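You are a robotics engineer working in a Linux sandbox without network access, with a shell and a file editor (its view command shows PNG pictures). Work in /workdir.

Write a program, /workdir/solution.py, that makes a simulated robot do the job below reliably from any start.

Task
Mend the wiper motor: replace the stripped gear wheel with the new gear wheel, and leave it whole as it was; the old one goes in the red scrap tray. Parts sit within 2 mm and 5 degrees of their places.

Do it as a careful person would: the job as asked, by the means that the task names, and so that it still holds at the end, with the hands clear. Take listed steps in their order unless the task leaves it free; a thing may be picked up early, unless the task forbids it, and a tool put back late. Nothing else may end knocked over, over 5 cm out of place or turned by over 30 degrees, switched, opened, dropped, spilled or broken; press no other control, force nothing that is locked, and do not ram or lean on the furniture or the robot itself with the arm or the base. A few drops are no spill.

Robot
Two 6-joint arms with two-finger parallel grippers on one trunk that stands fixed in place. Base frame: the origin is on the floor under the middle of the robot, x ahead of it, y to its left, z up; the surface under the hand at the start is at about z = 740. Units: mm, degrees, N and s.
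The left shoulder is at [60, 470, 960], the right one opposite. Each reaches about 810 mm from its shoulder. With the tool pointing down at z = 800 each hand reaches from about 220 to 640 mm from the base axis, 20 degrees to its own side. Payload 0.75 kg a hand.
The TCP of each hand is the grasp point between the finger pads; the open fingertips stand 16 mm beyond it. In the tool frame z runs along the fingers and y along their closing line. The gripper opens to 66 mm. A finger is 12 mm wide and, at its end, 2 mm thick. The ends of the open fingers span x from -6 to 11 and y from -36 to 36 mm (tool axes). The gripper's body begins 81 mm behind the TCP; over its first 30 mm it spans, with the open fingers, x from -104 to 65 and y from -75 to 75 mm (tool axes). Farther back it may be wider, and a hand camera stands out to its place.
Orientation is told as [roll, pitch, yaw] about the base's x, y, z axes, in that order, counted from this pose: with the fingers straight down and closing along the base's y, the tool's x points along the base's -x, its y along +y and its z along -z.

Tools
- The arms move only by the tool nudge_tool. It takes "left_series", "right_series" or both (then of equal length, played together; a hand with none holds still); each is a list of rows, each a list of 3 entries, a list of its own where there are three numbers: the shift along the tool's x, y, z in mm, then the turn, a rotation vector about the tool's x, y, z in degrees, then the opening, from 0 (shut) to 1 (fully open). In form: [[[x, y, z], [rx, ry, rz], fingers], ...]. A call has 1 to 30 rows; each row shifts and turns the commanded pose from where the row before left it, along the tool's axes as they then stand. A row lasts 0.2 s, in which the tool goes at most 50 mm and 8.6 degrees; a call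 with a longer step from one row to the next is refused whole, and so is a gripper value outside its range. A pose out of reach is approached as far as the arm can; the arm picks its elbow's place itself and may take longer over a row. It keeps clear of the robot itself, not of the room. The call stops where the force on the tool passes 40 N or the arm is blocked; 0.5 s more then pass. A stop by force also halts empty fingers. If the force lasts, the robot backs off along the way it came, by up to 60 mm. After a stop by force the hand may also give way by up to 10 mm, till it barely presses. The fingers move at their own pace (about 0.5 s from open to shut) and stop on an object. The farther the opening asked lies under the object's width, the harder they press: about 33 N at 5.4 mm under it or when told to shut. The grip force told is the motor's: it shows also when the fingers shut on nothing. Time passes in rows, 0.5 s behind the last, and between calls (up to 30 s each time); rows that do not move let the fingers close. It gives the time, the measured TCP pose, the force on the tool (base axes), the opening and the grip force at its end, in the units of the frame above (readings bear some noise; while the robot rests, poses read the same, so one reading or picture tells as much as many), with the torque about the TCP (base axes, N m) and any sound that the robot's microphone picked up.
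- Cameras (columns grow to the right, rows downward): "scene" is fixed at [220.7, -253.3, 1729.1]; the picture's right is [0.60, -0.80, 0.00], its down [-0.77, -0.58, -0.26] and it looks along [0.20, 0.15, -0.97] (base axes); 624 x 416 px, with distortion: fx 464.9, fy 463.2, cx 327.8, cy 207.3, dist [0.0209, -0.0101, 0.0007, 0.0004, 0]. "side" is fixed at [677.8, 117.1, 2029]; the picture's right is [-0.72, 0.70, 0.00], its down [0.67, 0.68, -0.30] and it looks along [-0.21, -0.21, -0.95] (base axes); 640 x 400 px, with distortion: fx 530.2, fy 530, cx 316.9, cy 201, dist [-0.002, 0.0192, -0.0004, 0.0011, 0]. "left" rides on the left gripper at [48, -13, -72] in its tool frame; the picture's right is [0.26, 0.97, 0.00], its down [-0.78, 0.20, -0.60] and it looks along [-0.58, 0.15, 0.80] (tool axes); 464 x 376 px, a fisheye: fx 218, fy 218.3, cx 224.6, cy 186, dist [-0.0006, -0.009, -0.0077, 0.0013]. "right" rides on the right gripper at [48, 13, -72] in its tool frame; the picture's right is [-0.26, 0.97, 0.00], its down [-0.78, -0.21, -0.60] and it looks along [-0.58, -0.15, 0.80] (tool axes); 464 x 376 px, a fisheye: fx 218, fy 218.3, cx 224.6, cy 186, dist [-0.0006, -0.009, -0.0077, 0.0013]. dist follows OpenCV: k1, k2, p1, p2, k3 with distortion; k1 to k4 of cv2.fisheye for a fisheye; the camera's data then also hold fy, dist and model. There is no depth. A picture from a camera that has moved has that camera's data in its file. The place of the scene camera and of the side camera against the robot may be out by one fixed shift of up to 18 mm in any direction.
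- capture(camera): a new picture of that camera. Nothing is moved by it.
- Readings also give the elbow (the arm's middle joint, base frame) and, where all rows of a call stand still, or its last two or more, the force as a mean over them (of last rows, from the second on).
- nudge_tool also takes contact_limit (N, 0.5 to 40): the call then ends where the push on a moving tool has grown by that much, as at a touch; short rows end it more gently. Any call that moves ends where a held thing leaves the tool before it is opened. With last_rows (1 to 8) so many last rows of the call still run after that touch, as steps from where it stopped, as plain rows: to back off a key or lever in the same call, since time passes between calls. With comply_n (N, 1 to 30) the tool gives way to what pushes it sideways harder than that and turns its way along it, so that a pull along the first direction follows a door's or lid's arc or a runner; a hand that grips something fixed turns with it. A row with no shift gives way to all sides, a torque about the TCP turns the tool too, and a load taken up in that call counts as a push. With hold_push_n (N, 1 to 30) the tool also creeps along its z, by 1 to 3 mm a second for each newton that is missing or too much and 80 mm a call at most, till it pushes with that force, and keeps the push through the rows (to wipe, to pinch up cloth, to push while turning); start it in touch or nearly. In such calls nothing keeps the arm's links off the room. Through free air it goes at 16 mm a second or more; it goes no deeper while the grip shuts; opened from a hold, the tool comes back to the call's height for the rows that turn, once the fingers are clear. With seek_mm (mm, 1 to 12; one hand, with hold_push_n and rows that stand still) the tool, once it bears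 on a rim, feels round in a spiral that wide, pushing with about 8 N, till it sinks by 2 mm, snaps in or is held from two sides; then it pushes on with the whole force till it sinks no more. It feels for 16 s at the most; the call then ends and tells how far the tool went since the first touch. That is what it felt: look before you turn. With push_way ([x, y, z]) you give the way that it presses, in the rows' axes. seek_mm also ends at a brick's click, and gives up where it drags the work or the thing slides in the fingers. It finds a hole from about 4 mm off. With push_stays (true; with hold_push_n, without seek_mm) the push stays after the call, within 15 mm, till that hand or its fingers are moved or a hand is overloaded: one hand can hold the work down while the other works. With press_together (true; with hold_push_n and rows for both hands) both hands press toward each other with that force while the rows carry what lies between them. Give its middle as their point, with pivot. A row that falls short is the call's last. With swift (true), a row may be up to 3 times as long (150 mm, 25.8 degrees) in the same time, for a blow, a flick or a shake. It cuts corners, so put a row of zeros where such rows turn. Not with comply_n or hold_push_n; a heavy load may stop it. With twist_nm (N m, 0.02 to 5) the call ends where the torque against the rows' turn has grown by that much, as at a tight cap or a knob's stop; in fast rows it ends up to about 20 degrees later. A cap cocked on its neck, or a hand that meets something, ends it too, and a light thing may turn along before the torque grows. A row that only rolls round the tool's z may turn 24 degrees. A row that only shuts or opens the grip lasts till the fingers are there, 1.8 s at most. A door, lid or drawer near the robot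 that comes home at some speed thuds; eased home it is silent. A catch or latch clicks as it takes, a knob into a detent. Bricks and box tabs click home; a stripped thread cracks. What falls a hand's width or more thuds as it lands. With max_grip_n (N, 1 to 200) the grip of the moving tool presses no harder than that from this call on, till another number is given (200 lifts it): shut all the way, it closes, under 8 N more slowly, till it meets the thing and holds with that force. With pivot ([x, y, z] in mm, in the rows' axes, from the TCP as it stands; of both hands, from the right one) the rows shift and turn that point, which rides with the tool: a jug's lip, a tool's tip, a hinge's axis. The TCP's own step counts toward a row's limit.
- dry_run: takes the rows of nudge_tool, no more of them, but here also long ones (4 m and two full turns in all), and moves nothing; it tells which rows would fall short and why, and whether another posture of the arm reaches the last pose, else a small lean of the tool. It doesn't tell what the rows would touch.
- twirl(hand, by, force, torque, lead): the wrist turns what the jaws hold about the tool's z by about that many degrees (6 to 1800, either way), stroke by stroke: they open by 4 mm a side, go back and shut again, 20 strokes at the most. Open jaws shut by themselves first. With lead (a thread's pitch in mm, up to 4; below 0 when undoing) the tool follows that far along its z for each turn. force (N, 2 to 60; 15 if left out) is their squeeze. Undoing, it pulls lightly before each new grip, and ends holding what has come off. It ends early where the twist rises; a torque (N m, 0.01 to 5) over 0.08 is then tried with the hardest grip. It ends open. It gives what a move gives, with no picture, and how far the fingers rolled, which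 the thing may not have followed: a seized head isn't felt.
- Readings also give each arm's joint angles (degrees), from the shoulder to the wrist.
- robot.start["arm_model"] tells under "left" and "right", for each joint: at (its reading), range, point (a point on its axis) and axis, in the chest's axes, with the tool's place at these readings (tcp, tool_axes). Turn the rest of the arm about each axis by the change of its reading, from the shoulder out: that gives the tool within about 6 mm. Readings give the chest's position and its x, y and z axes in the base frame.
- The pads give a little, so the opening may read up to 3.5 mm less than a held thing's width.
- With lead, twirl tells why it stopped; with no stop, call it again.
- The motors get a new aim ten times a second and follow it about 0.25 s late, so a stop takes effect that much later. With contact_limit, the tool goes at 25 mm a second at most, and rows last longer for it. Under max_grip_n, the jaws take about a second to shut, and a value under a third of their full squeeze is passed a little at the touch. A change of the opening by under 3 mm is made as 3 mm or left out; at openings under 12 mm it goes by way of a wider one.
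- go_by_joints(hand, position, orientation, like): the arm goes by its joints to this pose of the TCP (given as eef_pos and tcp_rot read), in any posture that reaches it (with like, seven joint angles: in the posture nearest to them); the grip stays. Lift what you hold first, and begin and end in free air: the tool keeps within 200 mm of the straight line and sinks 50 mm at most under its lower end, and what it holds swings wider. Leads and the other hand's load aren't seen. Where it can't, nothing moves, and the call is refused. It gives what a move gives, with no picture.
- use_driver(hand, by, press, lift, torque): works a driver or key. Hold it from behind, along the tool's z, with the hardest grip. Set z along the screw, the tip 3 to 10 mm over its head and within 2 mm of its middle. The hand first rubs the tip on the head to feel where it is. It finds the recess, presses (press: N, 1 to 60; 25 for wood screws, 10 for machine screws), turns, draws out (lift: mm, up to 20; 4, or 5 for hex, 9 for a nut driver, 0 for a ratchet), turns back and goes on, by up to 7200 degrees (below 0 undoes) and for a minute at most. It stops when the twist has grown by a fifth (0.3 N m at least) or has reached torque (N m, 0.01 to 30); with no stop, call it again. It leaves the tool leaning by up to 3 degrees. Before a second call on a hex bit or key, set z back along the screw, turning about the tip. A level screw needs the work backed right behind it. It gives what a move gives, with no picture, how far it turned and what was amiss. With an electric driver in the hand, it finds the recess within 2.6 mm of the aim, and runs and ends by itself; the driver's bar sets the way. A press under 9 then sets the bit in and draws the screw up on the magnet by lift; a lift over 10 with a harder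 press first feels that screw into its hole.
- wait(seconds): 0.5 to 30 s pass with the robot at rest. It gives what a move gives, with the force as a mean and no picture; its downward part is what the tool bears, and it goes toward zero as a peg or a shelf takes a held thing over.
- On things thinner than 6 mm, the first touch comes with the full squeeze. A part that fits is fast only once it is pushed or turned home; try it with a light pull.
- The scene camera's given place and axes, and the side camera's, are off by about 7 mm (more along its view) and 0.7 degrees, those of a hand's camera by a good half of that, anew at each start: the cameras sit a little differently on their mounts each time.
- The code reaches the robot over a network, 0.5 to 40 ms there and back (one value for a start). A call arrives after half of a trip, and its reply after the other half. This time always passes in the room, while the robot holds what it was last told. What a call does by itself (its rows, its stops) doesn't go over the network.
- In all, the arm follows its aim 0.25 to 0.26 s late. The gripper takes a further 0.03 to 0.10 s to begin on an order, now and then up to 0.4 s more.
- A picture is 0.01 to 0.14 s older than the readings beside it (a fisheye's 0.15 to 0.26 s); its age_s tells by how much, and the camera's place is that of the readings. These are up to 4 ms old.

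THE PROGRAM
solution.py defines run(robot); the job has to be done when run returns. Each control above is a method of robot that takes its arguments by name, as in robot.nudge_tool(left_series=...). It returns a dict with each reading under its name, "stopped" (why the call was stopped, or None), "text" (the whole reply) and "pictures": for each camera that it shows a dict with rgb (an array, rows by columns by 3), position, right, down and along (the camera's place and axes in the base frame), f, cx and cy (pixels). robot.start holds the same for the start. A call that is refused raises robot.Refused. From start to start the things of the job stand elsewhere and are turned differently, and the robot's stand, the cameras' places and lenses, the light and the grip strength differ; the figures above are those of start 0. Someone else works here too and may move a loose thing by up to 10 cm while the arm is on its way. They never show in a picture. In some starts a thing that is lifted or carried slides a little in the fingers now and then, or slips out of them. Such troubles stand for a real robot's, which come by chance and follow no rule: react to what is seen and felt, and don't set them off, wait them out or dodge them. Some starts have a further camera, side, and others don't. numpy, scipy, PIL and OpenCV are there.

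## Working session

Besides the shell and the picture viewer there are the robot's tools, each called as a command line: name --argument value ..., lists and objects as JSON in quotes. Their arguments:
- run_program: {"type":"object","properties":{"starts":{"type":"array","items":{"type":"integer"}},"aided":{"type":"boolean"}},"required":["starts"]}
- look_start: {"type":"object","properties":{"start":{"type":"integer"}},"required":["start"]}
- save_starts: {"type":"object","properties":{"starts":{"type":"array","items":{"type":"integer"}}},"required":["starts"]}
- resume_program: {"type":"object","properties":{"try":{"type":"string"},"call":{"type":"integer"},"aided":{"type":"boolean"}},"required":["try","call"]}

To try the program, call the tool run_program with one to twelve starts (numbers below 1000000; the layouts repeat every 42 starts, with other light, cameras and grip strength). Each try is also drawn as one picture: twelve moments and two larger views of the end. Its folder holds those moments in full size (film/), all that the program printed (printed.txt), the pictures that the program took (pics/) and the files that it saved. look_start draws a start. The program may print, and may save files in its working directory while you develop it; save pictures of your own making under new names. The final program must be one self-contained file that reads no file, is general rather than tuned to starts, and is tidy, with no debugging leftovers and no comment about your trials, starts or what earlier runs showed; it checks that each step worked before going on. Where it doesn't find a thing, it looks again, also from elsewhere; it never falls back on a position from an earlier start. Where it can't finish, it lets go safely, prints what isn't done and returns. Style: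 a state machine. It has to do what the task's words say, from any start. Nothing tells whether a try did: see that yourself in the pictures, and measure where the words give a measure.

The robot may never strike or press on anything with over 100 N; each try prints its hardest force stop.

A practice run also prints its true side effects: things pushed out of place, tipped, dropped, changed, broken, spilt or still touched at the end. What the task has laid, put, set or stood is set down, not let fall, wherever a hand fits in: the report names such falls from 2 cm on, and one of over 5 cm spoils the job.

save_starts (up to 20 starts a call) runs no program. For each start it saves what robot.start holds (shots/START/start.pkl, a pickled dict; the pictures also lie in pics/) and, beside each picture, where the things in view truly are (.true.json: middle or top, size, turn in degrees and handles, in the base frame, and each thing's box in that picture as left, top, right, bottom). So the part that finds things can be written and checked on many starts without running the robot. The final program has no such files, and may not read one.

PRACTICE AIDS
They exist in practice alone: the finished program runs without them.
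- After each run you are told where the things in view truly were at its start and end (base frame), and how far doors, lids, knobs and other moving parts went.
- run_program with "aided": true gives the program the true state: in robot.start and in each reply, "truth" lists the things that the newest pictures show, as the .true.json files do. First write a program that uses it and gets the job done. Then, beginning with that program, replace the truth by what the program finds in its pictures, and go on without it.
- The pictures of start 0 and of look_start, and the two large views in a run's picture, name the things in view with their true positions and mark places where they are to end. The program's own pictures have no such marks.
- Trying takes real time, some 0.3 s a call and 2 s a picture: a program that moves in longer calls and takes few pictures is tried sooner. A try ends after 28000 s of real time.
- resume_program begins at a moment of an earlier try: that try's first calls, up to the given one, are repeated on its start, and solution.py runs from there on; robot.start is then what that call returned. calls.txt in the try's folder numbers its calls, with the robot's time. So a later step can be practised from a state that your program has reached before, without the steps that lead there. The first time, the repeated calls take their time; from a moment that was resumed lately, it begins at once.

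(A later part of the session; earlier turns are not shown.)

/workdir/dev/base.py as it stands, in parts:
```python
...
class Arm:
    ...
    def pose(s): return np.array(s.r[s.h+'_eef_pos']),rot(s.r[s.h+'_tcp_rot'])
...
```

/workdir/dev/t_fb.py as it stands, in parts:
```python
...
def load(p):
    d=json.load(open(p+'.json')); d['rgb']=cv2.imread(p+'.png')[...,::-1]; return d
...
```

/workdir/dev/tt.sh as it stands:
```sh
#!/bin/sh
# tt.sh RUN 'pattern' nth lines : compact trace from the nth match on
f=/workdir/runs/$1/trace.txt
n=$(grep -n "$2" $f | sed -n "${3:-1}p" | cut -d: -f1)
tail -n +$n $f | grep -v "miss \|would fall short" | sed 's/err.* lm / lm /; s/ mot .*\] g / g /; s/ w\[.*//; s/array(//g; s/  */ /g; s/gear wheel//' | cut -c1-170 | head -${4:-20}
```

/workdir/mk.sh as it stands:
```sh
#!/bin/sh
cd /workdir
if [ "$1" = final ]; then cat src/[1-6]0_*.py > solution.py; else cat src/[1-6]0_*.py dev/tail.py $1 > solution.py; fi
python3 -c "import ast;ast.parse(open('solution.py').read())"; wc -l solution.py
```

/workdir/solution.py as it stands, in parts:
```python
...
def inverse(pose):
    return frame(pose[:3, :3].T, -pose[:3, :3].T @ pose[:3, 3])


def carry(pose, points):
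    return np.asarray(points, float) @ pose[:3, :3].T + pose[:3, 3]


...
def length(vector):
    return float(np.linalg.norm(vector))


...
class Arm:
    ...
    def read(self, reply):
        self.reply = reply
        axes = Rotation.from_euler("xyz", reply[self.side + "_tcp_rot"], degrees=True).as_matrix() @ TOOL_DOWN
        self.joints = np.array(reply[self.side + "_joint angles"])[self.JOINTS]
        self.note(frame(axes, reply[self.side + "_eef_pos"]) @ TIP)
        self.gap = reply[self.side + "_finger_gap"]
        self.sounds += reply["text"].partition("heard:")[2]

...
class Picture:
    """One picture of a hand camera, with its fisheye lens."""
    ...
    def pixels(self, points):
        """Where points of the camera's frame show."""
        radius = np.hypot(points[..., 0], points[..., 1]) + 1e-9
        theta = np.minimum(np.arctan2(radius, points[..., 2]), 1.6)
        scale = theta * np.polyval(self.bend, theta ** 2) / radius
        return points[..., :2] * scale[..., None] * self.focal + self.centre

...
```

```bash
cd /workdir && cat > dev/t_yaw.py <<'EOF'
import pickle,sys,glob,numpy as np
def wrap(a): return (a+180)%360-180
N={'cover':'gear case cover','contact disc':'contact disc'}
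for pre in sys.argv[1:]:
  for d in sorted(glob.glob(f'runs/{pre}*/log.pkl')):
    L=pickle.load(open(d,'rb'))
    for name,tn in N.items():
        out=[];last=None;ref=None
        for i,e in enumerate(L):
            T={t['name']:t for t in e['truth'] or []}
            p=e['poses'].get(name)
            if p is None or tn not in T: continue
            if i==0 and name=='cover': pass
            my=np.degrees(np.arctan2(p[1,0],p[0,0])); tr=T[tn].get('turn',T[tn].get('yaw'))
            dd=wrap(tr-my)
            if ref is None: ref=dd
            dd=wrap(dd-ref)
            if last is None or abs(dd-last)>1.6: out.append(f"{i}{e['tag'][:5]}{'*' if e['load']==name else ''}:{dd:.0f}"); last=dd
        print(d.split('/')[1],name[:3],' '.join(out[1:]),'END %.0f'%dd)
EOF
python3 - <<'EOF'
import pickle
L=pickle.load(open('/workdir/runs/035_start200/log.pkl','rb'))
print([t for t in L[8]['truth'] if 'cover' in t['name']])
EOF
python3 dev/t_yaw.py 035_ 032_; ls runs/036_start42003/pics | head -5;  ls runs/036_start42003/pics | wc -l
```

```text
[{'name': 'gear case cover', 'centre': [327.0, 9.0, 805.0], 'size': [72.0, 72.0, 21.0], 'yaw': -90.0, 'tilt': 1, 'foot_top_z': [794.0, 816.0]}]
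035_start200 cov 16park*:-2 97push_*:-3 END -3
035_start200 con 27park*:5 END 6
035_start201 cov  END 0
035_start201 con  END -0
035_start202 cov 16park*:2 END 1
035_start202 con 28check:5 38appro:-2 49appro:-5 END -5
035_start203 cov 17park*:5 END 4
035_start203 con 68line_*:2 74push_*:-1 76push_*:-3 78appro:-2 END -2
035_start204 cov  END -0
035_start204 con 26draw_*:2 106appro:3 END 3
035_start205 cov  END -1
035_start205 con  END 0
035_start206 cov  END 1
035_start206 con 25draw_*:2 END 3
035_start207 cov 20park*:2 END 3
035_start207 con  END -0
035_start208 cov 104line_*:-3 END -3
035_start208 con  END -1
035_start209 cov  END -1
035_start209 con 73line_*:6 82push_*:11 85push_*:15 92appro:5 94appro:14 102line_*:10 118appro:12 END 12
035_start210 cov 18park*:4 END 4
035_start210 con 27grasp:2 84grasp:4 END 4
035_start211 cov 106push_*:-2 END -2
035_start211 con  END 0
032_start102 cov  END 1
032_start102 con  END -0
032_start57 cov  END 0
032_start57 con 90appro:2 END 2
032_start68 cov 100appro:11 END 12
032_start68 con 90inser*:2 END 2
032_start69 cov  END 0
032_start69 con 28check:4 END 5
032_start73 cov  END -1
032_start73 con 80push_*:2 85appro:4 END 4
032_start75 cov  END -0
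032_start75 con 68grasp:-6 73appro:-16 END -16
032_start76 cov  END 0
032_start76 con  END -0
032_start77 cov  END 1
032_start77 con 33check:2 END 2
032_start82 cov  END -1
032_start82 con 75line_*:7 END 9
032_start83 cov  END 0
032_start83 con  END 1
000_left.json
000_left.png
000_right.json
000_right.png
000_scene.json
232
```

View /workdir/runs/036_start42003/film.png

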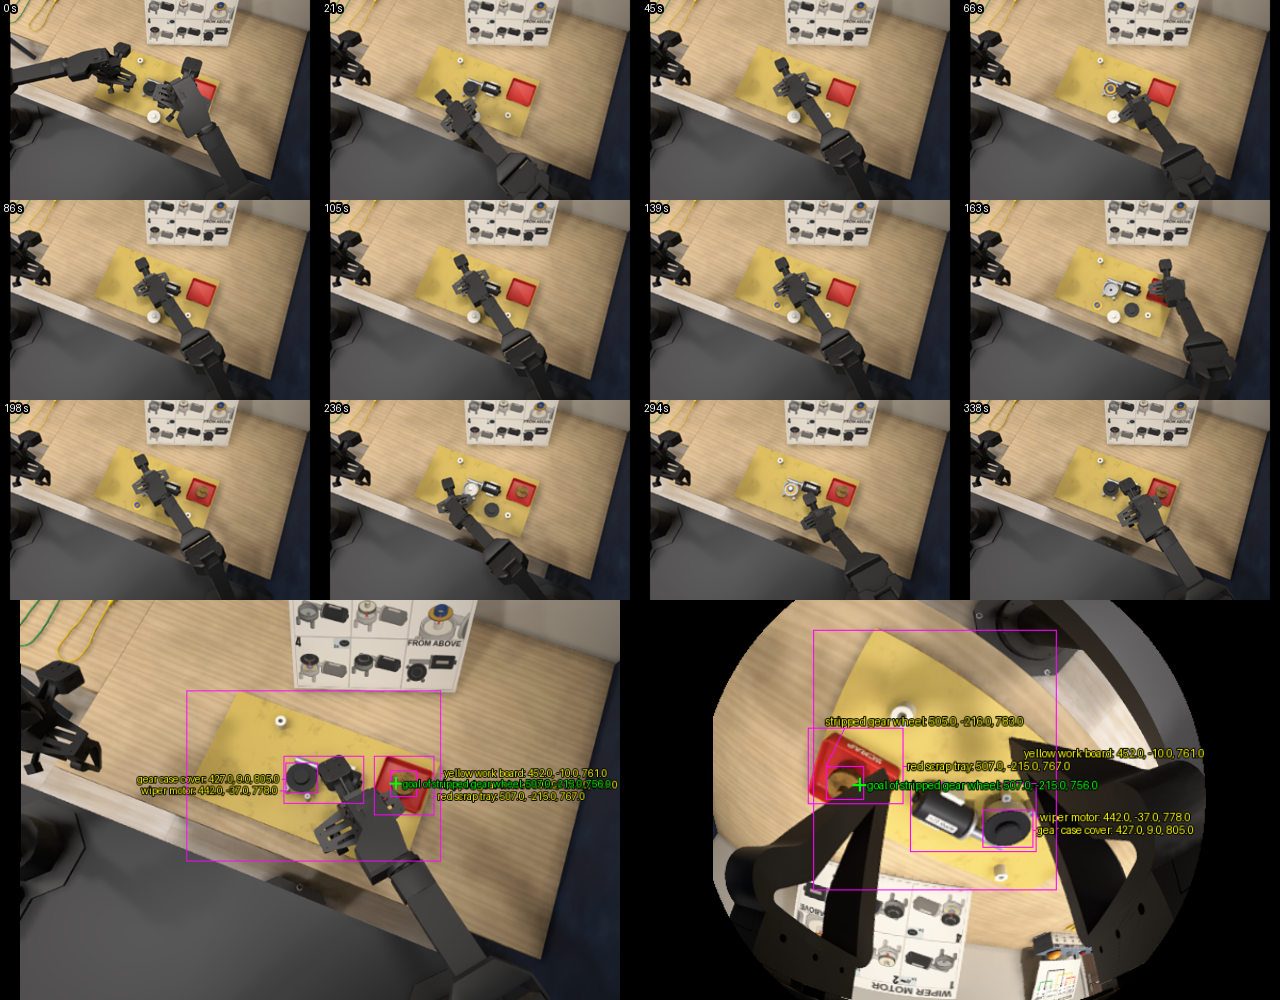

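```bash
cd /workdir && ls runs/036_start42003/film | head -30; python3 - <<'EOF'
import pickle,cv2,numpy as np,sys
exec(open('solution.py').read())
tiles=[]
for run in ('035_start200','035_start205'):
  L=pickle.load(open(f'runs/{run}/log.pkl','rb'))
  for name in ('cover','contact disc'):
    c=[e for e in L if e['poses'].get(name) is not None and e['tag'] in('grasp','approach','check') and e['load'] is None]
    got=[]
    for e in c:
        p=dict(e['pic']); rgb=cv2.imdecode(p['rgb'],1); p['rgb']=rgb
        pic=Picture(p); pic.pose=e['tip']@e['cam']
        m=carry(e['poses'][name],(0,0,9)); d=length(m-pic.pose[:3,3]); px=pic.pixels(carry(inverse(pic.pose),m))
        if name=='contact disc' and 'cover' in e['seated']: continue
        if d<135 and 60<px[0]<400 and 70<px[1]<230: got.append((rgb,px,d))
    for rgb,px,d in [got[i] for i in np.linspace(0,len(got)-1,4).astype(int)]:
        r=int((45 if name=='cover' else 32)*218/d); x,y=px.astype(int)
        t=cv2.copyMakeBorder(rgb,150,150,150,150,0)[y+150-r:y+150+r,x+150-r:x+150+r]
        t=cv2.resize(t,(300,300),interpolation=cv2.INTER_CUBIC)
        if name=='cover': t=(255*(t/255.)**0.5).astype(np.uint8)
        tiles.append(t[...,::-1])
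cv2.imwrite('dev/a.png',np.vstack([np.hstack(tiles[i:i+4]) for i in range(0,16,4)]))
EOF
```

```text
00_0s.png
01_21s.png
02_45s.png
03_66s.png
04_86s.png
05_105s.png
06_139s.png
07_163s.png
08_198s.png
09_236s.png
10_294s.png
11_338s.png
```

View /workdir/dev/a.png

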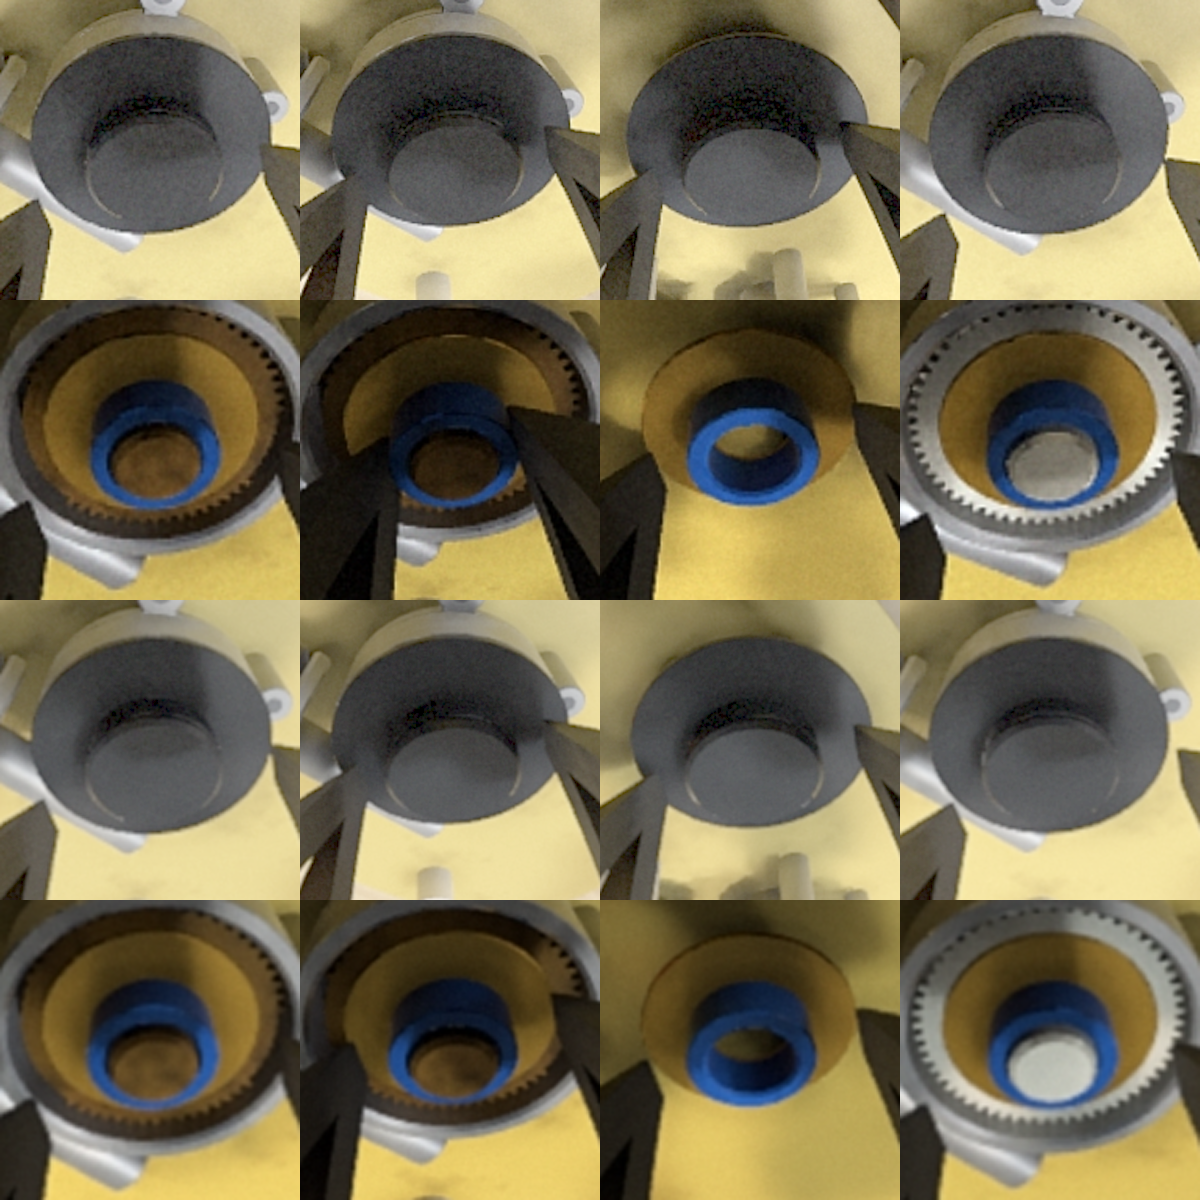

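```bash
cd /workdir && cp solution.py dev/final_036.py && ./mk.sh
```

```text
1659 solution.py
```

run_program --starts '[42003,42006,42009,42002]' --aided true

```text
start 42003: the program ran to its end; ended at 333 s after 309 calls; force stops 0; side effects: none; picture: runs/037_start42003/film.png
truly, at the start (base frame, mm): new gear wheel middle [312.0, -53.0, 779.0], turned 109.0 degrees; gear case cover middle [427.0, 9.0, 805.0], turned -90.0 degrees; scrap top [507.0, -215.0, 756.0], turned -90.0 degrees; wiper motor middle [442.0, -37.0, 778.0], turned -90.0 degrees; yellow work board middle [452.0, -10.0, 761.0], turned -90.0 degrees; red scrap tray middle [507.0, -215.0, 767.0], turned -90.0 degrees
truly, at the end (base frame, mm): new gear wheel middle [427.0, 8.0, 783.0], turned 97.0 degrees; gear case cover middle [427.0, 8.0, 805.0], turned -89.0 degrees; stripped gear wheel middle [505.0, -217.0, 783.0], turned -108.0 degrees; scrap top [507.0, -215.0, 756.0], turned -90.0 degrees; wiper motor middle [442.0, -38.0, 778.0], turned -90.0 degrees; red scrap tray middle [507.0, -215.0, 767.0], turned -90.0 degrees; yellow work board middle [452.0, -10.0, 761.0], turned -90.0 degrees
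done: the motor is mended and the old wheel is scrapped
appr:cov park:cov appr:con park:con appr:str scra:str appr:new inse:new appr:con inse:con appr:cov inse:cov with:cov looks 112

start 42006: the program ran to its end; ended at 341 s after 321 calls; force stops 0; side effects: none; picture: runs/037_start42006/film.png
truly, at the start (base frame, mm): new gear wheel middle [323.0, -218.0, 779.0], turned -143.0 degrees; gear case cover middle [427.0, -41.0, 805.0], turned -90.0 degrees; scrap top [507.0, -265.0, 756.0], turned -90.0 degrees; wiper motor middle [442.0, -87.0, 778.0], turned -90.0 degrees; yellow work board middle [452.0, -60.0, 761.0], turned -90.0 degrees; red scrap tray middle [507.0, -265.0, 767.0], turned -90.0 degrees
truly, at the end (base frame, mm): new gear wheel middle [427.0, -41.0, 783.0], turned -133.0 degrees; gear case cover middle [427.0, -41.0, 805.0], turned -88.0 degrees; stripped gear wheel middle [506.0, -264.0, 783.0], turned -119.0 degrees; scrap top [507.0, -265.0, 756.0], turned -90.0 degrees; wiper motor middle [441.0, -87.0, 778.0], turned -90.0 degrees; yellow work board middle [452.0, -60.0, 761.0], turned -90.0 degrees; red scrap tray middle [507.0, -265.0, 767.0], turned -90.0 degrees
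done: the motor is mended and the old wheel is scrapped
appr:cov park:cov appr:con park:con appr:str scra:str appr:new inse:new appr:con appr:con inse:con appr:cov inse:cov with:cov looks 113

start 42009: the program ran to its end; ended at 468 s after 443 calls; force stops 0; side effects: none; picture: runs/037_start42009/film.png
truly, at the start (base frame, mm): new gear wheel middle [300.0, -306.0, 761.0], turned 58.0 degrees; gear case cover middle [377.0, 9.0, 805.0], turned -90.0 degrees; scrap top [457.0, -215.0, 756.0], turned -90.0 degrees; wiper motor middle [392.0, -37.0, 778.0], turned -90.0 degrees; yellow work board middle [402.0, -10.0, 761.0], turned -90.0 degrees; red scrap tray middle [457.0, -215.0, 767.0], turned -90.0 degrees; wiper motor leaflet middle [746.0, 47.0, 873.0], turned -91.0 degrees
truly, at the end (base frame, mm): new gear wheel middle [376.0, 9.0, 783.0], turned 94.0 degrees; gear case cover middle [376.0, 8.0, 805.0], turned -93.0 degrees; stripped gear wheel middle [455.0, -214.0, 783.0], turned -123.0 degrees; scrap top [457.0, -216.0, 756.0], turned -90.0 degrees; wiper motor middle [390.0, -38.0, 778.0], turned -90.0 degrees; red scrap tray middle [457.0, -216.0, 767.0], turned -90.0 degrees; yellow work board middle [401.0, -11.0, 761.0], turned -90.0 degrees
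stopped: stopped in row 11 (right hand): the held thing left the tool; the commanded pose is now the measured one
stopped: stopped in row 10 (right hand): the held thing left the tool; the commanded pose is now the measured one
done: the motor is mended and the old wheel is scrapped
appr:cov park:cov appr:con park:con reco:con appr:str reco:str appr:str scra:str appr:new inse:new inse:new appr:con inse:con appr:cov appr:cov inse:cov with:cov looks 169

start 42002: the program ran to its end; ended at 334 s after 315 calls; force stops 0; side effects: none; picture: runs/037_start42002/film.png
truly, at the start (base frame, mm): new gear wheel middle [330.0, -309.0, 779.0], turned -136.0 degrees; gear case cover middle [427.0, -41.0, 805.0], turned -90.0 degrees; scrap top [507.0, -265.0, 756.0], turned -90.0 degrees; wiper motor middle [442.0, -87.0, 778.0], turned -90.0 degrees; yellow work board middle [452.0, -60.0, 761.0], turned -90.0 degrees; red scrap tray middle [507.0, -265.0, 767.0], turned -90.0 degrees
truly, at the end (base frame, mm): new gear wheel middle [428.0, -40.0, 783.0], turned -122.0 degrees; gear case cover middle [428.0, -40.0, 805.0], turned -87.0 degrees; stripped gear wheel middle [505.0, -264.0, 783.0], turned -116.0 degrees; scrap top [507.0, -265.0, 756.0], turned -90.0 degrees; wiper motor middle [442.0, -87.0, 778.0], turned -91.0 degrees; yellow work board middle [452.0, -60.0, 761.0], turned -90.0 degrees; red scrap tray middle [507.0, -265.0, 767.0], turned -90.0 degrees
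truly, parts that move: brown spares carton left bottom flap turns from 90 (shut) to 0 (open) degrees: 0 at the start, 0 to 0 on the way, 0 at the end; brown spares carton back bottom flap turns from 90 (shut) to 0 (open) degrees: 0 at the start, 0 to 0 on the way, 0 at the end
done: the motor is mended and the old wheel is scrapped
appr:cov park:cov appr:con park:con appr:str scra:str appr:new inse:new appr:con inse:con appr:cov inse:cov with:cov looks 116
```

```bash
cd /workdir && python3 dev/t_yaw.py 037_; dev/tt.sh 037_start42009 "== insert new" 1 48; echo; dev/tt.sh 037_start42002 "== park cover" 1 14
```

```text
037_start42002 cov 14park*:4 END 3
037_start42002 con 28park*:4 END 5
037_start42003 cov 19draw_*:2 END 1
037_start42003 con 79inser*:2 END 2
037_start42006 cov  END 1
037_start42006 con 32park*:2 72grasp:4 76appro:-177 93appro:-17 END -17
037_start42009 cov 22draw_*:-4 157pick_*:-5 159inser*:-2 END -2
037_start42009 con 117grasp:2 119line_*:4 END 3
== insert new  t 262.3
86 c241 insert tip [ 0.6 1.2 840. ] lm 0.92/100 g 16.8 new foot [ 1.9 3.8 12.8] ax [-1.3 -1.2] hold [-1.6 -0.1 0.4] [-14.2 0.2] [('new', 0.97)] n[377, 9, 822]/1
87 c243 insert tip [ 0.4 -2.7 831.1] lm 0.93/104 g 16.8 new foot [ 1.1 -0.8 3.7] ax [-0.2 -0.4] hold [-1.6 -0.1 0.6] [-13.7 0.2] [('new', 0.92)] n[377, 5, 814]/1
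88 c245 insert tip [ -0. -2.4 830.8] lm 0.91/102 g 16.8 new foot [ 0.3 -1. 3.3] ax [0.3 0.5] hold [-1.7 -0.1 0.6] [-14.1 0.2] [('new', 0.97)] n[376, 6, 814]/2
89 c247 insert tip [ 0.5 0.3 829.4] lm 0.91/97 g 16.8 new foot [1.3 2.5 2. ] ax [-0.3 -0.8] hold [-1.5 -0.1 0.6] [-13.7 0.2] [('new', 0.95)] n[377, 9, 812]/1
90 c249 insert tip [ -2.1 -3.2 828.6] lm 0.92/102 g 16.8 new foot [-2. -2.4 0.9] ax [0.7 1.1] hold [-1.6 -0.1 0.8] [-14.6 0.1] [('new', 0.9)] n[374, 5, 811]/2
91 c251 insert tip [ -0.8 -0.4 832.4] lm 0.93/104 g 16.8 new foot [0.1 1.9 4.9] ax [-0.5 -1. ] hold [-1.5 -0.1 0.6] [-13.9 0.2] [('new', 0.97)] n[376, 8, 815]/1
92 c253 insert tip [ -1.2 -2.5 830.9] lm 0.93/104 g 16.8 new foot [-0.6 -0.8 3.3] ax [ 0. -0.] hold [-1.6 -0.1 0.7] [-13.8 0.2] [('new', 0.97)] n[375, 6, 814]/1
93 c255 insert tip [ -0.7 -1.4 824.8] lm 0.89/99 g 16.8 new foot [-0.3 -0.2 -2.9] ax [0.5 0.4] hold [-1.6 -0.1 0.9] [-14.4 0.2] [('new', 0.85)] n[376, 7, 808]/2
== push_home new  t 278.8
94 c257 push_home tip [ 1.2 1.5 816. ] lm 0.87/88 g 16.8 new foot [ 2.3 3.5 -11.8] ax [-0.2 -0.7] hold [-1.6 -0.1 0.9] [-14.4 0.2] [] n[377, 9, 799]/4
95 c259 push_home tip [ 1.6 1.7 813.8] lm 0.87/93 g 16.8 new foot [ 2.7 3.7 -13.9] ax [-0.5 -1.1] hold [-1.6 -0.1 0.9] [-14.4 0.2] [] n[377, 9, 797]/4
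96 c261 push_home tip [ 1.6 1.8 813.8] lm 0.85/89 g 16.8 new foot [ 2.4 3.5 -13.9] ax [-0.4 -0.9] hold [-1.6 -0.1 0.9] [-14.4 0.2] [] n[377, 9, 797]/4
== draw_out new  t 286.5
97 c263 draw_out tip [ 0.7 0.5 823.4] lm 0.90/98 g 16.8 new foot [ 1.2 1.7 -4.4] ax [-0. -0.2] hold [-1.6 -0.1 0.9] [-14.4 0.2] [] n[377, 8, 806]/2
98 c265 draw_out tip [ 0. -0.6 832.3] lm 0.91/102 g 16.8 new foot [0.2 0.7 4.6] ax [ 0.1 -0.3] hold [-1.6 -0.1 0.9] [-14.4 0.2] [] n[376, 7, 815]/2
99 c266 draw_out tip [ 0.1 -0.6 832.3] lm 0.91/101 g 16.8 new foot [-0.4 -0. 4.8] ax [0.7 0.5] hold [-1.4 -0.1 0.7] [-15.3 0.1] [('new', 0.82)] n[376, 7, 815]/2
== line_up new  t 291.7
100 c271 line_up tip [ -2. -4.2 870.8] lm 0.94/103 g 16.8 new foot [-3.4 -3.5 43.3] ax [0.7 0.9] hold [-1.5 -0.1 0.7] [-15.9 0.1] [('new', 0.92)] n[374, 4, 853]/2
== insert new  t 293.8
101 c273 insert tip [ 2. 1.1 836.5] lm 0.92/96 g 16.8 new foot [2.2 3.1 9.1] ax [-0.5 -1.3] hold [-1.4 -0.1 0.7] [-15.1 0.2] [('new', 0.92)] n[378, 10, 819]/1
102 c275 insert tip [ 0.7 -2.4 829.4] lm 0.89/93 g 16.8 new foot [ 0.6 -1.9 1.9] ax [0.3 0.6] hold [-1.4 -0.1 0.6] [-15.6 0.1] [('new', 0.85)] n[377, 6, 812]/2
103 c277 insert tip [ 0.5 1. 830.3] lm 0.92/96 g 16.8 new foot [0.5 2.4 3. ] ax [-0.1 -0.5] hold [-1.5 -0.1 0.5] [-15.3 0.1] [('new', 0.85)] n[376, 10, 813]/2
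104 c279 insert tip [ -1. -1.2 830. ] lm 0.93/98 g 16.8 new foot [-1.4 -0.6 2.6] ax [0.4 0.4] hold [-1.4 -0.1 0.5] [-15.5 0.1] [('new', 0.82)] n[376, 8, 813]/2
105 c281 insert tip [ 0.8 0.9 829.8] lm 0.93/97 g 16.8 new foot [0.9 2.3 2.5] ax [-0.2 -0.5] hold [-1.5 -0.1 0.5] [-15.3 0.1] [('new', 0.87)] n[377, 9, 813]/1
106 c283 insert tip [ -0. -1.1 830.6] lm 0.91/96 g 16.8 new foot [-0. -0. 3.3] ax [-0.1 -0. ] hold [-1.5 -0.1 0.4] [-15.3 0.1] [('new', 0.89)] n[376, 7, 814]/2
107 c285 insert tip [ 0.5 -0.2 823.9] lm 0.88/88 g 16.8 new foot [ 0.6 0.7 -3.4] ax [0.1 0.2] hold [-1.5 -0.1 0.5] [-15.6 0.2] [('new', 0.74)] n[377, 8, 807]/2
== push_home new  t 308.3
108 c287 push_home tip [ 0. -0.4 814.9] lm 0.85/86 g 16.8 new foot [ 0.6 0.8 -12.4] ax [-0.1 -0.3] hold [-1.5 -0.1 0.5] [-15.6 0.2] [] n[376, 8, 798]/1
109 c289 push_home tip [ -0.5 -0.7 805.7] lm 0.81/81 g 16.8 new foot [ 0.3 0.4 -21.6] ax [ 0.2 -0.2] hold [-1.5 -0.1 0.5] [-15.6 0.2] [] n[376, 8, 789]/1
110 c291 push_home tip [ -0.9 -1.1 800.3] lm 0.83/73 g 16.8 new foot [ 0. -0.1 -27. ] ax [ 0.3 -0.2] hold [-1.5 -0.1 0.5] [-15.6 0.2] [] n[375, 8, 783]/2
== let_go new  t 315.6
== check new  t 321.2
111 c295 check tip [ -5.8 -7.7 822.8] lm 0.90/99 g 35.8 [] n[375, 8, 783]/1
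 HOME new  True 1.0 [ 0.2 0. -0.3] 0.5 
== plan new  t 321.2
== approach contact disc t 321.2
112 c299 approach tip [-90.1 70.2 823. ] lm 0.81/61 g 35.8 [('new', 1.0), ('new', 1.0)] c[284, 76, 758]/0
 contact disc True [0.88] ([-91.6, 68.8, 761. ]), [-0., -0.]))
113 c305 approach tip [-93. 64.1 826.4] lm 0.82/61 g 43.8 [] c[284, 76, 758]/0
== grasp contact disc t 328.8
 contact disc True [0.77] ([-91.5, 69.2, 761. ]), [-0., -0.]))
114 c307 grasp tip [-93. 63.3 778.6] lm 0.84/26 g 43.8 [] c[284, 76, 758]/0
 contact disc True [0.74] ([-91.6, 68.9, 761. ]), [-0., -0.]))
115 c309 grasp tip [-93. 65.4 762.8] lm 0.76/18 g 43.8 [] c[284, 76, 758]/0
 contact disc True [0.57] ([-91.4, 68.3, 761. ]), [-0., -0.]))
116 c311 grasp tip [-91.2 68.1 757.8] lm 0.60/11 g 43.8 [] c[284, 76, 758]/0
 contact disc True [0.62] ([-91.4, 68.6, 761. ]), [-0., -0.]))

== park cover t 45.3
14 c48 park tip [-69.5 -90. 842.5] lm 0.73/6 g 36.4 cov foot [-68.9 -88.8 46.4] ax [-1. 0.1] hold [-0.6 0.1 1. ] [-15.1 0. ] [('cov', 0.88)] g[359, -130, 838]/1
15 c50 park tip [-70.1 -90.3 774.4] lm 0.52/12 g 36.4 cov foot [-69. -89.9 -22. ] ax [-0.7 0.5] hold [-0.7 0.1 1.3] [-15. -0.1] [('cov', 0.95)] g[358, -131, 770]/1
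16 c52 park tip [-70.4 -90.7 767.7] lm 0.40/9 g 36.4 cov foot [-69.2 -90.3 -28.8] ax [-0.7 0.4] hold [-0.6 0.1 1.4] [-15. -0.1] [('cov', 0.93)] g[357, -131, 763]/1
== let_go cover t 58.4
== check cover t 64.1
17 c59 check tip [-70.8 -89.7 835.7] lm 0.82/71 g 55.4 [] g[357, -131, 762]/0
 cover True [1.0] ([-69.9, -90. , 761. ]), [-0., -0.]))
== plan cover t 68.4
== approach contact disc t 68.4
18 c65 approach tip [ -3.8 -3.5 825. ] lm 0.89/109 g 44.4 [] c[426, -42, 801]/1
== grasp contact disc t 73.0
19 c67 grasp tip [ -1.2 -1.6 804.8] lm 0.86/96 g 44.4 [] c[426, -42, 801]/1
20 c69 grasp tip [ -1.2 -0.2 799.8] lm 0.89/97 g 44.4 [] c[426, -42, 801]/1
```

```bash
cd /workdir && ./mk.sh final && cmp solution.py dev/final_036.py && echo same
```

```text
1588 solution.py
same
```

run_program --starts '[42013,42014,42015,42016,42017,42018,42019,42020,42021,42022,42023,42024]' --aided false

```text
start 42013: the program ran to its end; ended at 335 s after 312 calls; force stops 0; side effects: none; picture: runs/038_start42013/film.png
truly, at the start (base frame, mm): new gear wheel middle [322.0, -247.0, 779.0], turned 16.0 degrees; gear case cover middle [427.0, -41.0, 805.0], turned -90.0 degrees; scrap top [507.0, -265.0, 756.0], turned -90.0 degrees; wiper motor middle [442.0, -87.0, 778.0], turned -90.0 degrees; yellow work board middle [452.0, -60.0, 761.0], turned -90.0 degrees; red scrap tray middle [507.0, -265.0, 767.0], turned -90.0 degrees
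truly, at the end (base frame, mm): new gear wheel middle [428.0, -40.0, 783.0], turned 24.0 degrees; gear case cover middle [428.0, -40.0, 805.0], turned -87.0 degrees; stripped gear wheel middle [509.0, -264.0, 783.0], turned -119.0 degrees; scrap top [507.0, -265.0, 756.0], turned -90.0 degrees; wiper motor middle [442.0, -86.0, 778.0], turned -91.0 degrees; yellow work board middle [452.0, -60.0, 761.0], turned -90.0 degrees; red scrap tray middle [507.0, -265.0, 767.0], turned -90.0 degrees
stopped: stopped in row 8 (right hand): the held thing left the tool; the commanded pose is now the measured one
done: the motor is mended and the old wheel is scrapped

start 42014: the program ran to its end; ended at 310 s after 295 calls; force stops 0; side effects: none; picture: runs/038_start42014/film.png
truly, at the start (base frame, mm): new gear wheel middle [308.0, -256.0, 779.0], turned 150.0 degrees; gear case cover middle [377.0, 9.0, 805.0], turned -90.0 degrees; scrap top [457.0, -215.0, 756.0], turned -90.0 degrees; wiper motor middle [392.0, -37.0, 778.0], turned -90.0 degrees; yellow work board middle [402.0, -10.0, 761.0], turned -90.0 degrees; red scrap tray middle [457.0, -215.0, 767.0], turned -90.0 degrees; wiper motor leaflet middle [736.0, -34.0, 873.0], turned -105.0 degrees
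truly, at the end (base frame, mm): new gear wheel middle [377.0, 9.0, 783.0], turned 172.0 degrees; gear case cover middle [377.0, 9.0, 805.0], turned -88.0 degrees; stripped gear wheel middle [453.0, -215.0, 783.0], turned -123.0 degrees; scrap top [457.0, -215.0, 756.0], turned -90.0 degrees; wiper motor middle [392.0, -37.0, 778.0], turned -90.0 degrees; red scrap tray middle [457.0, -215.0, 767.0], turned -90.0 degrees; yellow work board middle [402.0, -10.0, 761.0], turned -90.0 degrees
done: the motor is mended and the old wheel is scrapped

start 42015: the program ran to its end; ended at 331 s after 316 calls; force stops 0; side effects: none; picture: runs/038_start42015/film.png
truly, at the start (base frame, mm): new gear wheel middle [228.0, -44.0, 779.0], turned 161.0 degrees; gear case cover middle [327.0, 9.0, 805.0], turned -90.0 degrees; scrap top [407.0, -215.0, 756.0], turned -90.0 degrees; wiper motor middle [342.0, -37.0, 778.0], turned -90.0 degrees; red scrap tray middle [407.0, -215.0, 767.0], turned -90.0 degrees; yellow work board middle [352.0, -10.0, 761.0], turned -90.0 degrees; wiper motor leaflet middle [719.0, -24.0, 873.0], turned -93.0 degrees
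truly, at the end (base frame, mm): new gear wheel middle [328.0, 10.0, 783.0], turned 149.0 degrees; gear case cover middle [328.0, 9.0, 805.0], turned -91.0 degrees; stripped gear wheel middle [406.0, -216.0, 783.0], turned -110.0 degrees; scrap top [407.0, -215.0, 756.0], turned -90.0 degrees; red scrap tray middle [407.0, -215.0, 767.0], turned -90.0 degrees; wiper motor middle [342.0, -37.0, 778.0], turned -91.0 degrees; yellow work board middle [352.0, -10.0, 761.0], turned -90.0 degrees; wiper motor leaflet middle [719.0, -24.0, 873.0], turned -93.0 degrees
done: the motor is mended and the old wheel is scrapped

start 42016: the program ran to its end; ended at 345 s after 322 calls; force stops 0; side effects: none; picture: runs/038_start42016/film.png
truly, at the start (base frame, mm): new gear wheel middle [332.0, -228.0, 779.0], turned -80.0 degrees; gear case cover middle [377.0, 9.0, 805.0], turned -90.0 degrees; scrap top [457.0, -215.0, 756.0], turned -90.0 degrees; red scrap tray middle [457.0, -215.0, 767.0], turned -90.0 degrees; wiper motor middle [392.0, -37.0, 778.0], turned -90.0 degrees; yellow work board middle [402.0, -10.0, 761.0], turned -90.0 degrees
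truly, at the end (base frame, mm): new gear wheel middle [378.0, 10.0, 783.0], turned -61.0 degrees; gear case cover middle [378.0, 9.0, 805.0], turned -90.0 degrees; stripped gear wheel middle [455.0, -215.0, 783.0], turned -120.0 degrees; scrap top [457.0, -215.0, 756.0], turned -90.0 degrees; wiper motor middle [392.0, -37.0, 778.0], turned -91.0 degrees; red scrap tray middle [457.0, -215.0, 767.0], turned -90.0 degrees; yellow work board middle [402.0, -10.0, 761.0], turned -90.0 degrees
done: the motor is mended and the old wheel is scrapped

start 42017: the program ran to its end; ended at 322 s after 299 calls; force stops 0; side effects: none; picture: runs/038_start42017/film.png
truly, at the start (base frame, mm): new gear wheel middle [304.0, -213.0, 779.0], turned 21.0 degrees; gear case cover middle [377.0, 9.0, 805.0], turned -90.0 degrees; scrap top [457.0, -215.0, 756.0], turned -90.0 degrees; wiper motor middle [392.0, -37.0, 778.0], turned -90.0 degrees; yellow work board middle [402.0, -10.0, 761.0], turned -90.0 degrees; red scrap tray middle [457.0, -215.0, 767.0], turned -90.0 degrees; wiper motor leaflet middle [735.0, -45.0, 873.0], turned -92.0 degrees
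truly, at the end (base frame, mm): new gear wheel middle [377.0, 9.0, 783.0], turned 32.0 degrees; gear case cover middle [377.0, 9.0, 805.0], turned -90.0 degrees; stripped gear wheel middle [457.0, -215.0, 783.0], turned -120.0 degrees; scrap top [457.0, -215.0, 756.0], turned -90.0 degrees; wiper motor middle [391.0, -37.0, 778.0], turned -91.0 degrees; red scrap tray middle [457.0, -215.0, 767.0], turned -90.0 degrees; yellow work board middle [402.0, -10.0, 761.0], turned -90.0 degrees
done: the motor is mended and the old wheel is scrapped

start 42018: the program ran to its end; ended at 351 s after 327 calls; force stops 0; side effects: none; picture: runs/038_start42018/film.png
truly, at the start (base frame, mm): new gear wheel middle [332.0, -53.0, 779.0], turned -122.0 degrees; gear case cover middle [427.0, 9.0, 805.0], turned -90.0 degrees; scrap top [353.0, -280.0, 756.0], turned -16.0 degrees; wiper motor middle [442.0, -37.0, 778.0], turned -90.0 degrees; red scrap tray middle [353.0, -280.0, 767.0], turned -16.0 degrees; yellow work board middle [452.0, -10.0, 761.0], turned -90.0 degrees
truly, at the end (base frame, mm): new gear wheel middle [426.0, 8.0, 783.0], turned -132.0 degrees; gear case cover middle [426.0, 8.0, 805.0], turned -89.0 degrees; stripped gear wheel middle [352.0, -280.0, 783.0], turned -108.0 degrees; scrap top [353.0, -281.0, 756.0], turned -16.0 degrees; red scrap tray middle [353.0, -281.0, 767.0], turned -16.0 degrees; wiper motor middle [441.0, -38.0, 778.0], turned -90.0 degrees; yellow work board middle [451.0, -11.0, 761.0], turned -90.0 degrees
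stopped: stopped in row 14 (right hand): the arm was blocked; the commanded pose is now the measured one
done: the motor is mended and the old wheel is scrapped

start 42019: the program ran to its end; ended at 315 s after 297 calls; force stops 0; side effects: none; picture: runs/038_start42019/film.png
truly, at the start (base frame, mm): new gear wheel middle [343.0, -75.0, 779.0], turned 87.0 degrees; gear case cover middle [427.0, 9.0, 805.0], turned -90.0 degrees; scrap top [507.0, -215.0, 756.0], turned -90.0 degrees; red scrap tray middle [507.0, -215.0, 767.0], turned -90.0 degrees; wiper motor middle [442.0, -37.0, 778.0], turned -90.0 degrees; yellow work board middle [452.0, -10.0, 761.0], turned -90.0 degrees
truly, at the end (base frame, mm): new gear wheel middle [427.0, 9.0, 783.0], turned 85.0 degrees; gear case cover middle [427.0, 9.0, 805.0], turned -89.0 degrees; stripped gear wheel middle [508.0, -216.0, 783.0], turned -109.0 degrees; scrap top [507.0, -215.0, 756.0], turned -90.0 degrees; wiper motor middle [441.0, -37.0, 778.0], turned -91.0 degrees; red scrap tray middle [507.0, -215.0, 767.0], turned -90.0 degrees; yellow work board middle [452.0, -10.0, 761.0], turned -90.0 degrees
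done: the motor is mended and the old wheel is scrapped

start 42020: the program ran to its end; ended at 402 s after 381 calls; force stops 0; side effects: none; picture: runs/038_start42020/film.png
truly, at the start (base frame, mm): new gear wheel middle [321.0, -9.0, 779.0], turned 66.0 degrees; gear case cover middle [427.0, 9.0, 805.0], turned -90.0 degrees; scrap top [507.0, -215.0, 756.0], turned -90.0 degrees; wiper motor middle [442.0, -37.0, 778.0], turned -90.0 degrees; yellow work board middle [452.0, -10.0, 761.0], turned -90.0 degrees; red scrap tray middle [507.0, -215.0, 767.0], turned -90.0 degrees
truly, at the end (base frame, mm): new gear wheel middle [427.0, 11.0, 783.0], turned 53.0 degrees; gear case cover middle [427.0, 10.0, 805.0], turned -88.0 degrees; stripped gear wheel middle [504.0, -214.0, 783.0], turned -111.0 degrees; scrap top [507.0, -215.0, 756.0], turned -90.0 degrees; wiper motor middle [441.0, -36.0, 778.0], turned -91.0 degrees; red scrap tray middle [507.0, -215.0, 767.0], turned -90.0 degrees; yellow work board middle [452.0, -10.0, 761.0], turned -90.0 degrees
done: the motor is mended and the old wheel is scrapped

start 42021: the program ran to its end; ended at 317 s after 301 calls; force stops 0; side effects: none; picture: runs/038_start42021/film.png
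truly, at the start (base frame, mm): new gear wheel middle [341.0, -232.0, 779.0], turned 165.0 degrees; gear case cover middle [377.0, 9.0, 805.0], turned -90.0 degrees; scrap top [457.0, -215.0, 756.0], turned -90.0 degrees; wiper motor middle [392.0, -37.0, 778.0], turned -90.0 degrees; yellow work board middle [402.0, -10.0, 761.0], turned -90.0 degrees; red scrap tray middle [457.0, -215.0, 767.0], turned -90.0 degrees; wiper motor leaflet middle [749.0, 32.0, 873.0], turned -77.0 degrees
truly, at the end (base frame, mm): new gear wheel middle [377.0, 9.0, 783.0], turned -175.0 degrees; gear case cover middle [378.0, 9.0, 805.0], turned -89.0 degrees; stripped gear wheel middle [457.0, -214.0, 783.0], turned -121.0 degrees; scrap top [457.0, -215.0, 756.0], turned -90.0 degrees; wiper motor middle [392.0, -37.0, 778.0], turned -90.0 degrees; red scrap tray middle [457.0, -215.0, 767.0], turned -90.0 degrees; yellow work board middle [402.0, -10.0, 761.0], turned -90.0 degrees
done: the motor is mended and the old wheel is scrapped

start 42022: the program ran to its end; ended at 385 s after 359 calls; force stops 0; side effects: none; picture: runs/038_start42022/film.png
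truly, at the start (base frame, mm): new gear wheel middle [334.0, -283.0, 779.0], turned 86.0 degrees; gear case cover middle [377.0, 9.0, 805.0], turned -90.0 degrees; scrap top [457.0, -215.0, 756.0], turned -90.0 degrees; wiper motor middle [392.0, -37.0, 778.0], turned -90.0 degrees; yellow work board middle [402.0, -10.0, 761.0], turned -90.0 degrees; red scrap tray middle [457.0, -215.0, 767.0], turned -90.0 degrees
truly, at the end (base frame, mm): new gear wheel middle [376.0, 8.0, 783.0], turned 107.0 degrees; gear case cover middle [376.0, 8.0, 805.0], turned -90.0 degrees; stripped gear wheel middle [457.0, -216.0, 783.0], turned -124.0 degrees; scrap top [457.0, -216.0, 756.0], turned -90.0 degrees; wiper motor middle [390.0, -38.0, 778.0], turned -90.0 degrees; red scrap tray middle [457.0, -216.0, 767.0], turned -90.0 degrees; yellow work board middle [401.0, -11.0, 761.0], turned -90.0 degrees
stopped: stopped in row 8 (right hand): the held thing left the tool; the commanded pose is now the measured one
done: the motor is mended and the old wheel is scrapped

start 42023: the program ran to its end; ended at 318 s after 301 calls; force stops 0; side effects: none; picture: runs/038_start42023/film.png
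truly, at the start (base frame, mm): new gear wheel middle [346.0, -226.0, 779.0], turned -55.0 degrees; gear case cover middle [377.0, 9.0, 805.0], turned -90.0 degrees; scrap top [457.0, -215.0, 756.0], turned -90.0 degrees; wiper motor middle [392.0, -37.0, 778.0], turned -90.0 degrees; yellow work board middle [402.0, -10.0, 761.0], turned -90.0 degrees; red scrap tray middle [457.0, -215.0, 767.0], turned -90.0 degrees; wiper motor leaflet middle [745.0, 45.0, 873.0], turned -74.0 degrees
truly, at the end (base frame, mm): new gear wheel middle [378.0, 10.0, 783.0], turned -34.0 degrees; gear case cover middle [378.0, 10.0, 805.0], turned -91.0 degrees; stripped gear wheel middle [455.0, -216.0, 783.0], turned -123.0 degrees; scrap top [457.0, -215.0, 756.0], turned -90.0 degrees; wiper motor middle [392.0, -37.0, 778.0], turned -91.0 degrees; red scrap tray middle [457.0, -215.0, 767.0], turned -90.0 degrees; yellow work board middle [402.0, -10.0, 761.0], turned -90.0 degrees
done: the motor is mended and the old wheel is scrapped

start 42024: the program ran to its end; ended at 308 s after 289 calls; force stops 0; side effects: none; picture: runs/038_start42024/film.png
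truly, at the start (base frame, mm): new gear wheel middle [341.0, -208.0, 779.0], turned -95.0 degrees; gear case cover middle [377.0, 9.0, 805.0], turned -90.0 degrees; scrap top [457.0, -215.0, 756.0], turned -90.0 degrees; wiper motor middle [392.0, -37.0, 778.0], turned -90.0 degrees; yellow work board middle [402.0, -10.0, 761.0], turned -90.0 degrees; red scrap tray middle [457.0, -215.0, 767.0], turned -90.0 degrees; wiper motor leaflet middle [734.0, 16.0, 873.0], turned -94.0 degrees
truly, at the end (base frame, mm): new gear wheel middle [378.0, 10.0, 783.0], turned -75.0 degrees; gear case cover middle [378.0, 10.0, 805.0], turned -90.0 degrees; stripped gear wheel middle [455.0, -215.0, 783.0], turned -109.0 degrees; scrap top [457.0, -215.0, 756.0], turned -90.0 degrees; wiper motor middle [392.0, -36.0, 778.0], turned -91.0 degrees; red scrap tray middle [457.0, -215.0, 767.0], turned -90.0 degrees; yellow work board middle [402.0, -10.0, 761.0], turned -90.0 degrees
done: the motor is mended and the old wheel is scrapped
```

```bash
cd /workdir && ls runs/038_start42018 runs/038_start42018/pics | head -20; grep -n -i "block" runs/038_start42018/calls.txt | cut -c1-300; head -c 900 runs/038_start42018/calls.txt; cat runs/038_start42018/printed.txt
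```

```text
runs/038_start42018:
calls.txt
film
film.png
pics
printed.txt
solution.py

runs/038_start42018/pics:
000_left.json
000_left.png
000_right.json
000_right.png
000_scene.json
000_scene.png
000_side.json
000_side.png
006_right.json
006_right.png
007_right.json
1 3.8 s nudge_tool
2 4.9 s nudge_tool
3 4.9 s dry_run
4 8.2 s nudge_tool
5 8.2 s capture
6 8.2 s capture
7 8.7 s dry_run
8 10.6 s nudge_tool
9 10.6 s capture
10 10.7 s dry_run
11 13.2 s nudge_tool
12 13.2 s capture
13 13.3 s dry_run
14 15.6 s nudge_tool
15 15.6 s capture
16 17.7 s dry_run
17 19.9 s nudge_tool
18 19.9 s capture
19 20.7 s dry_run
20 23.4 s nudge_tool
21 23.4 s capture
22 23.5 s dry_run
23 26.6 s nudge_tool
24 26.6 s capture
25 27.0 s dry_run
26 29.1 s nudge_tool
27 29.1 s capture
28 29.7 s dry_run
29 29.7 s dry_run
30 29.7 s dry_run
31 31.0 s nudge_tool
32 34.7 s nudge_tool
33 34.7 s capture
34 37.1 s nudge_tool
35 37.1 s capture
36 38.7 s nudge_tool
37 38.7 s capture
38 40.0 s nudge_tool
39 40.0 s capture
40 42.6 s nudge_tool
41 42.6 s capture
42 46.0 s nudge_tool
43 46.0 s capture
44 49.6 s nudge_tool
45 49.6 s capture
46 53.1 s nudge_tool
47 53.1 s capture
48 56.3 s nudstopped: stopped in row 14 (right hand): the arm was blocked; the commanded pose is now the measured one
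done: the motor is mended and the old wheel is scrapped
```

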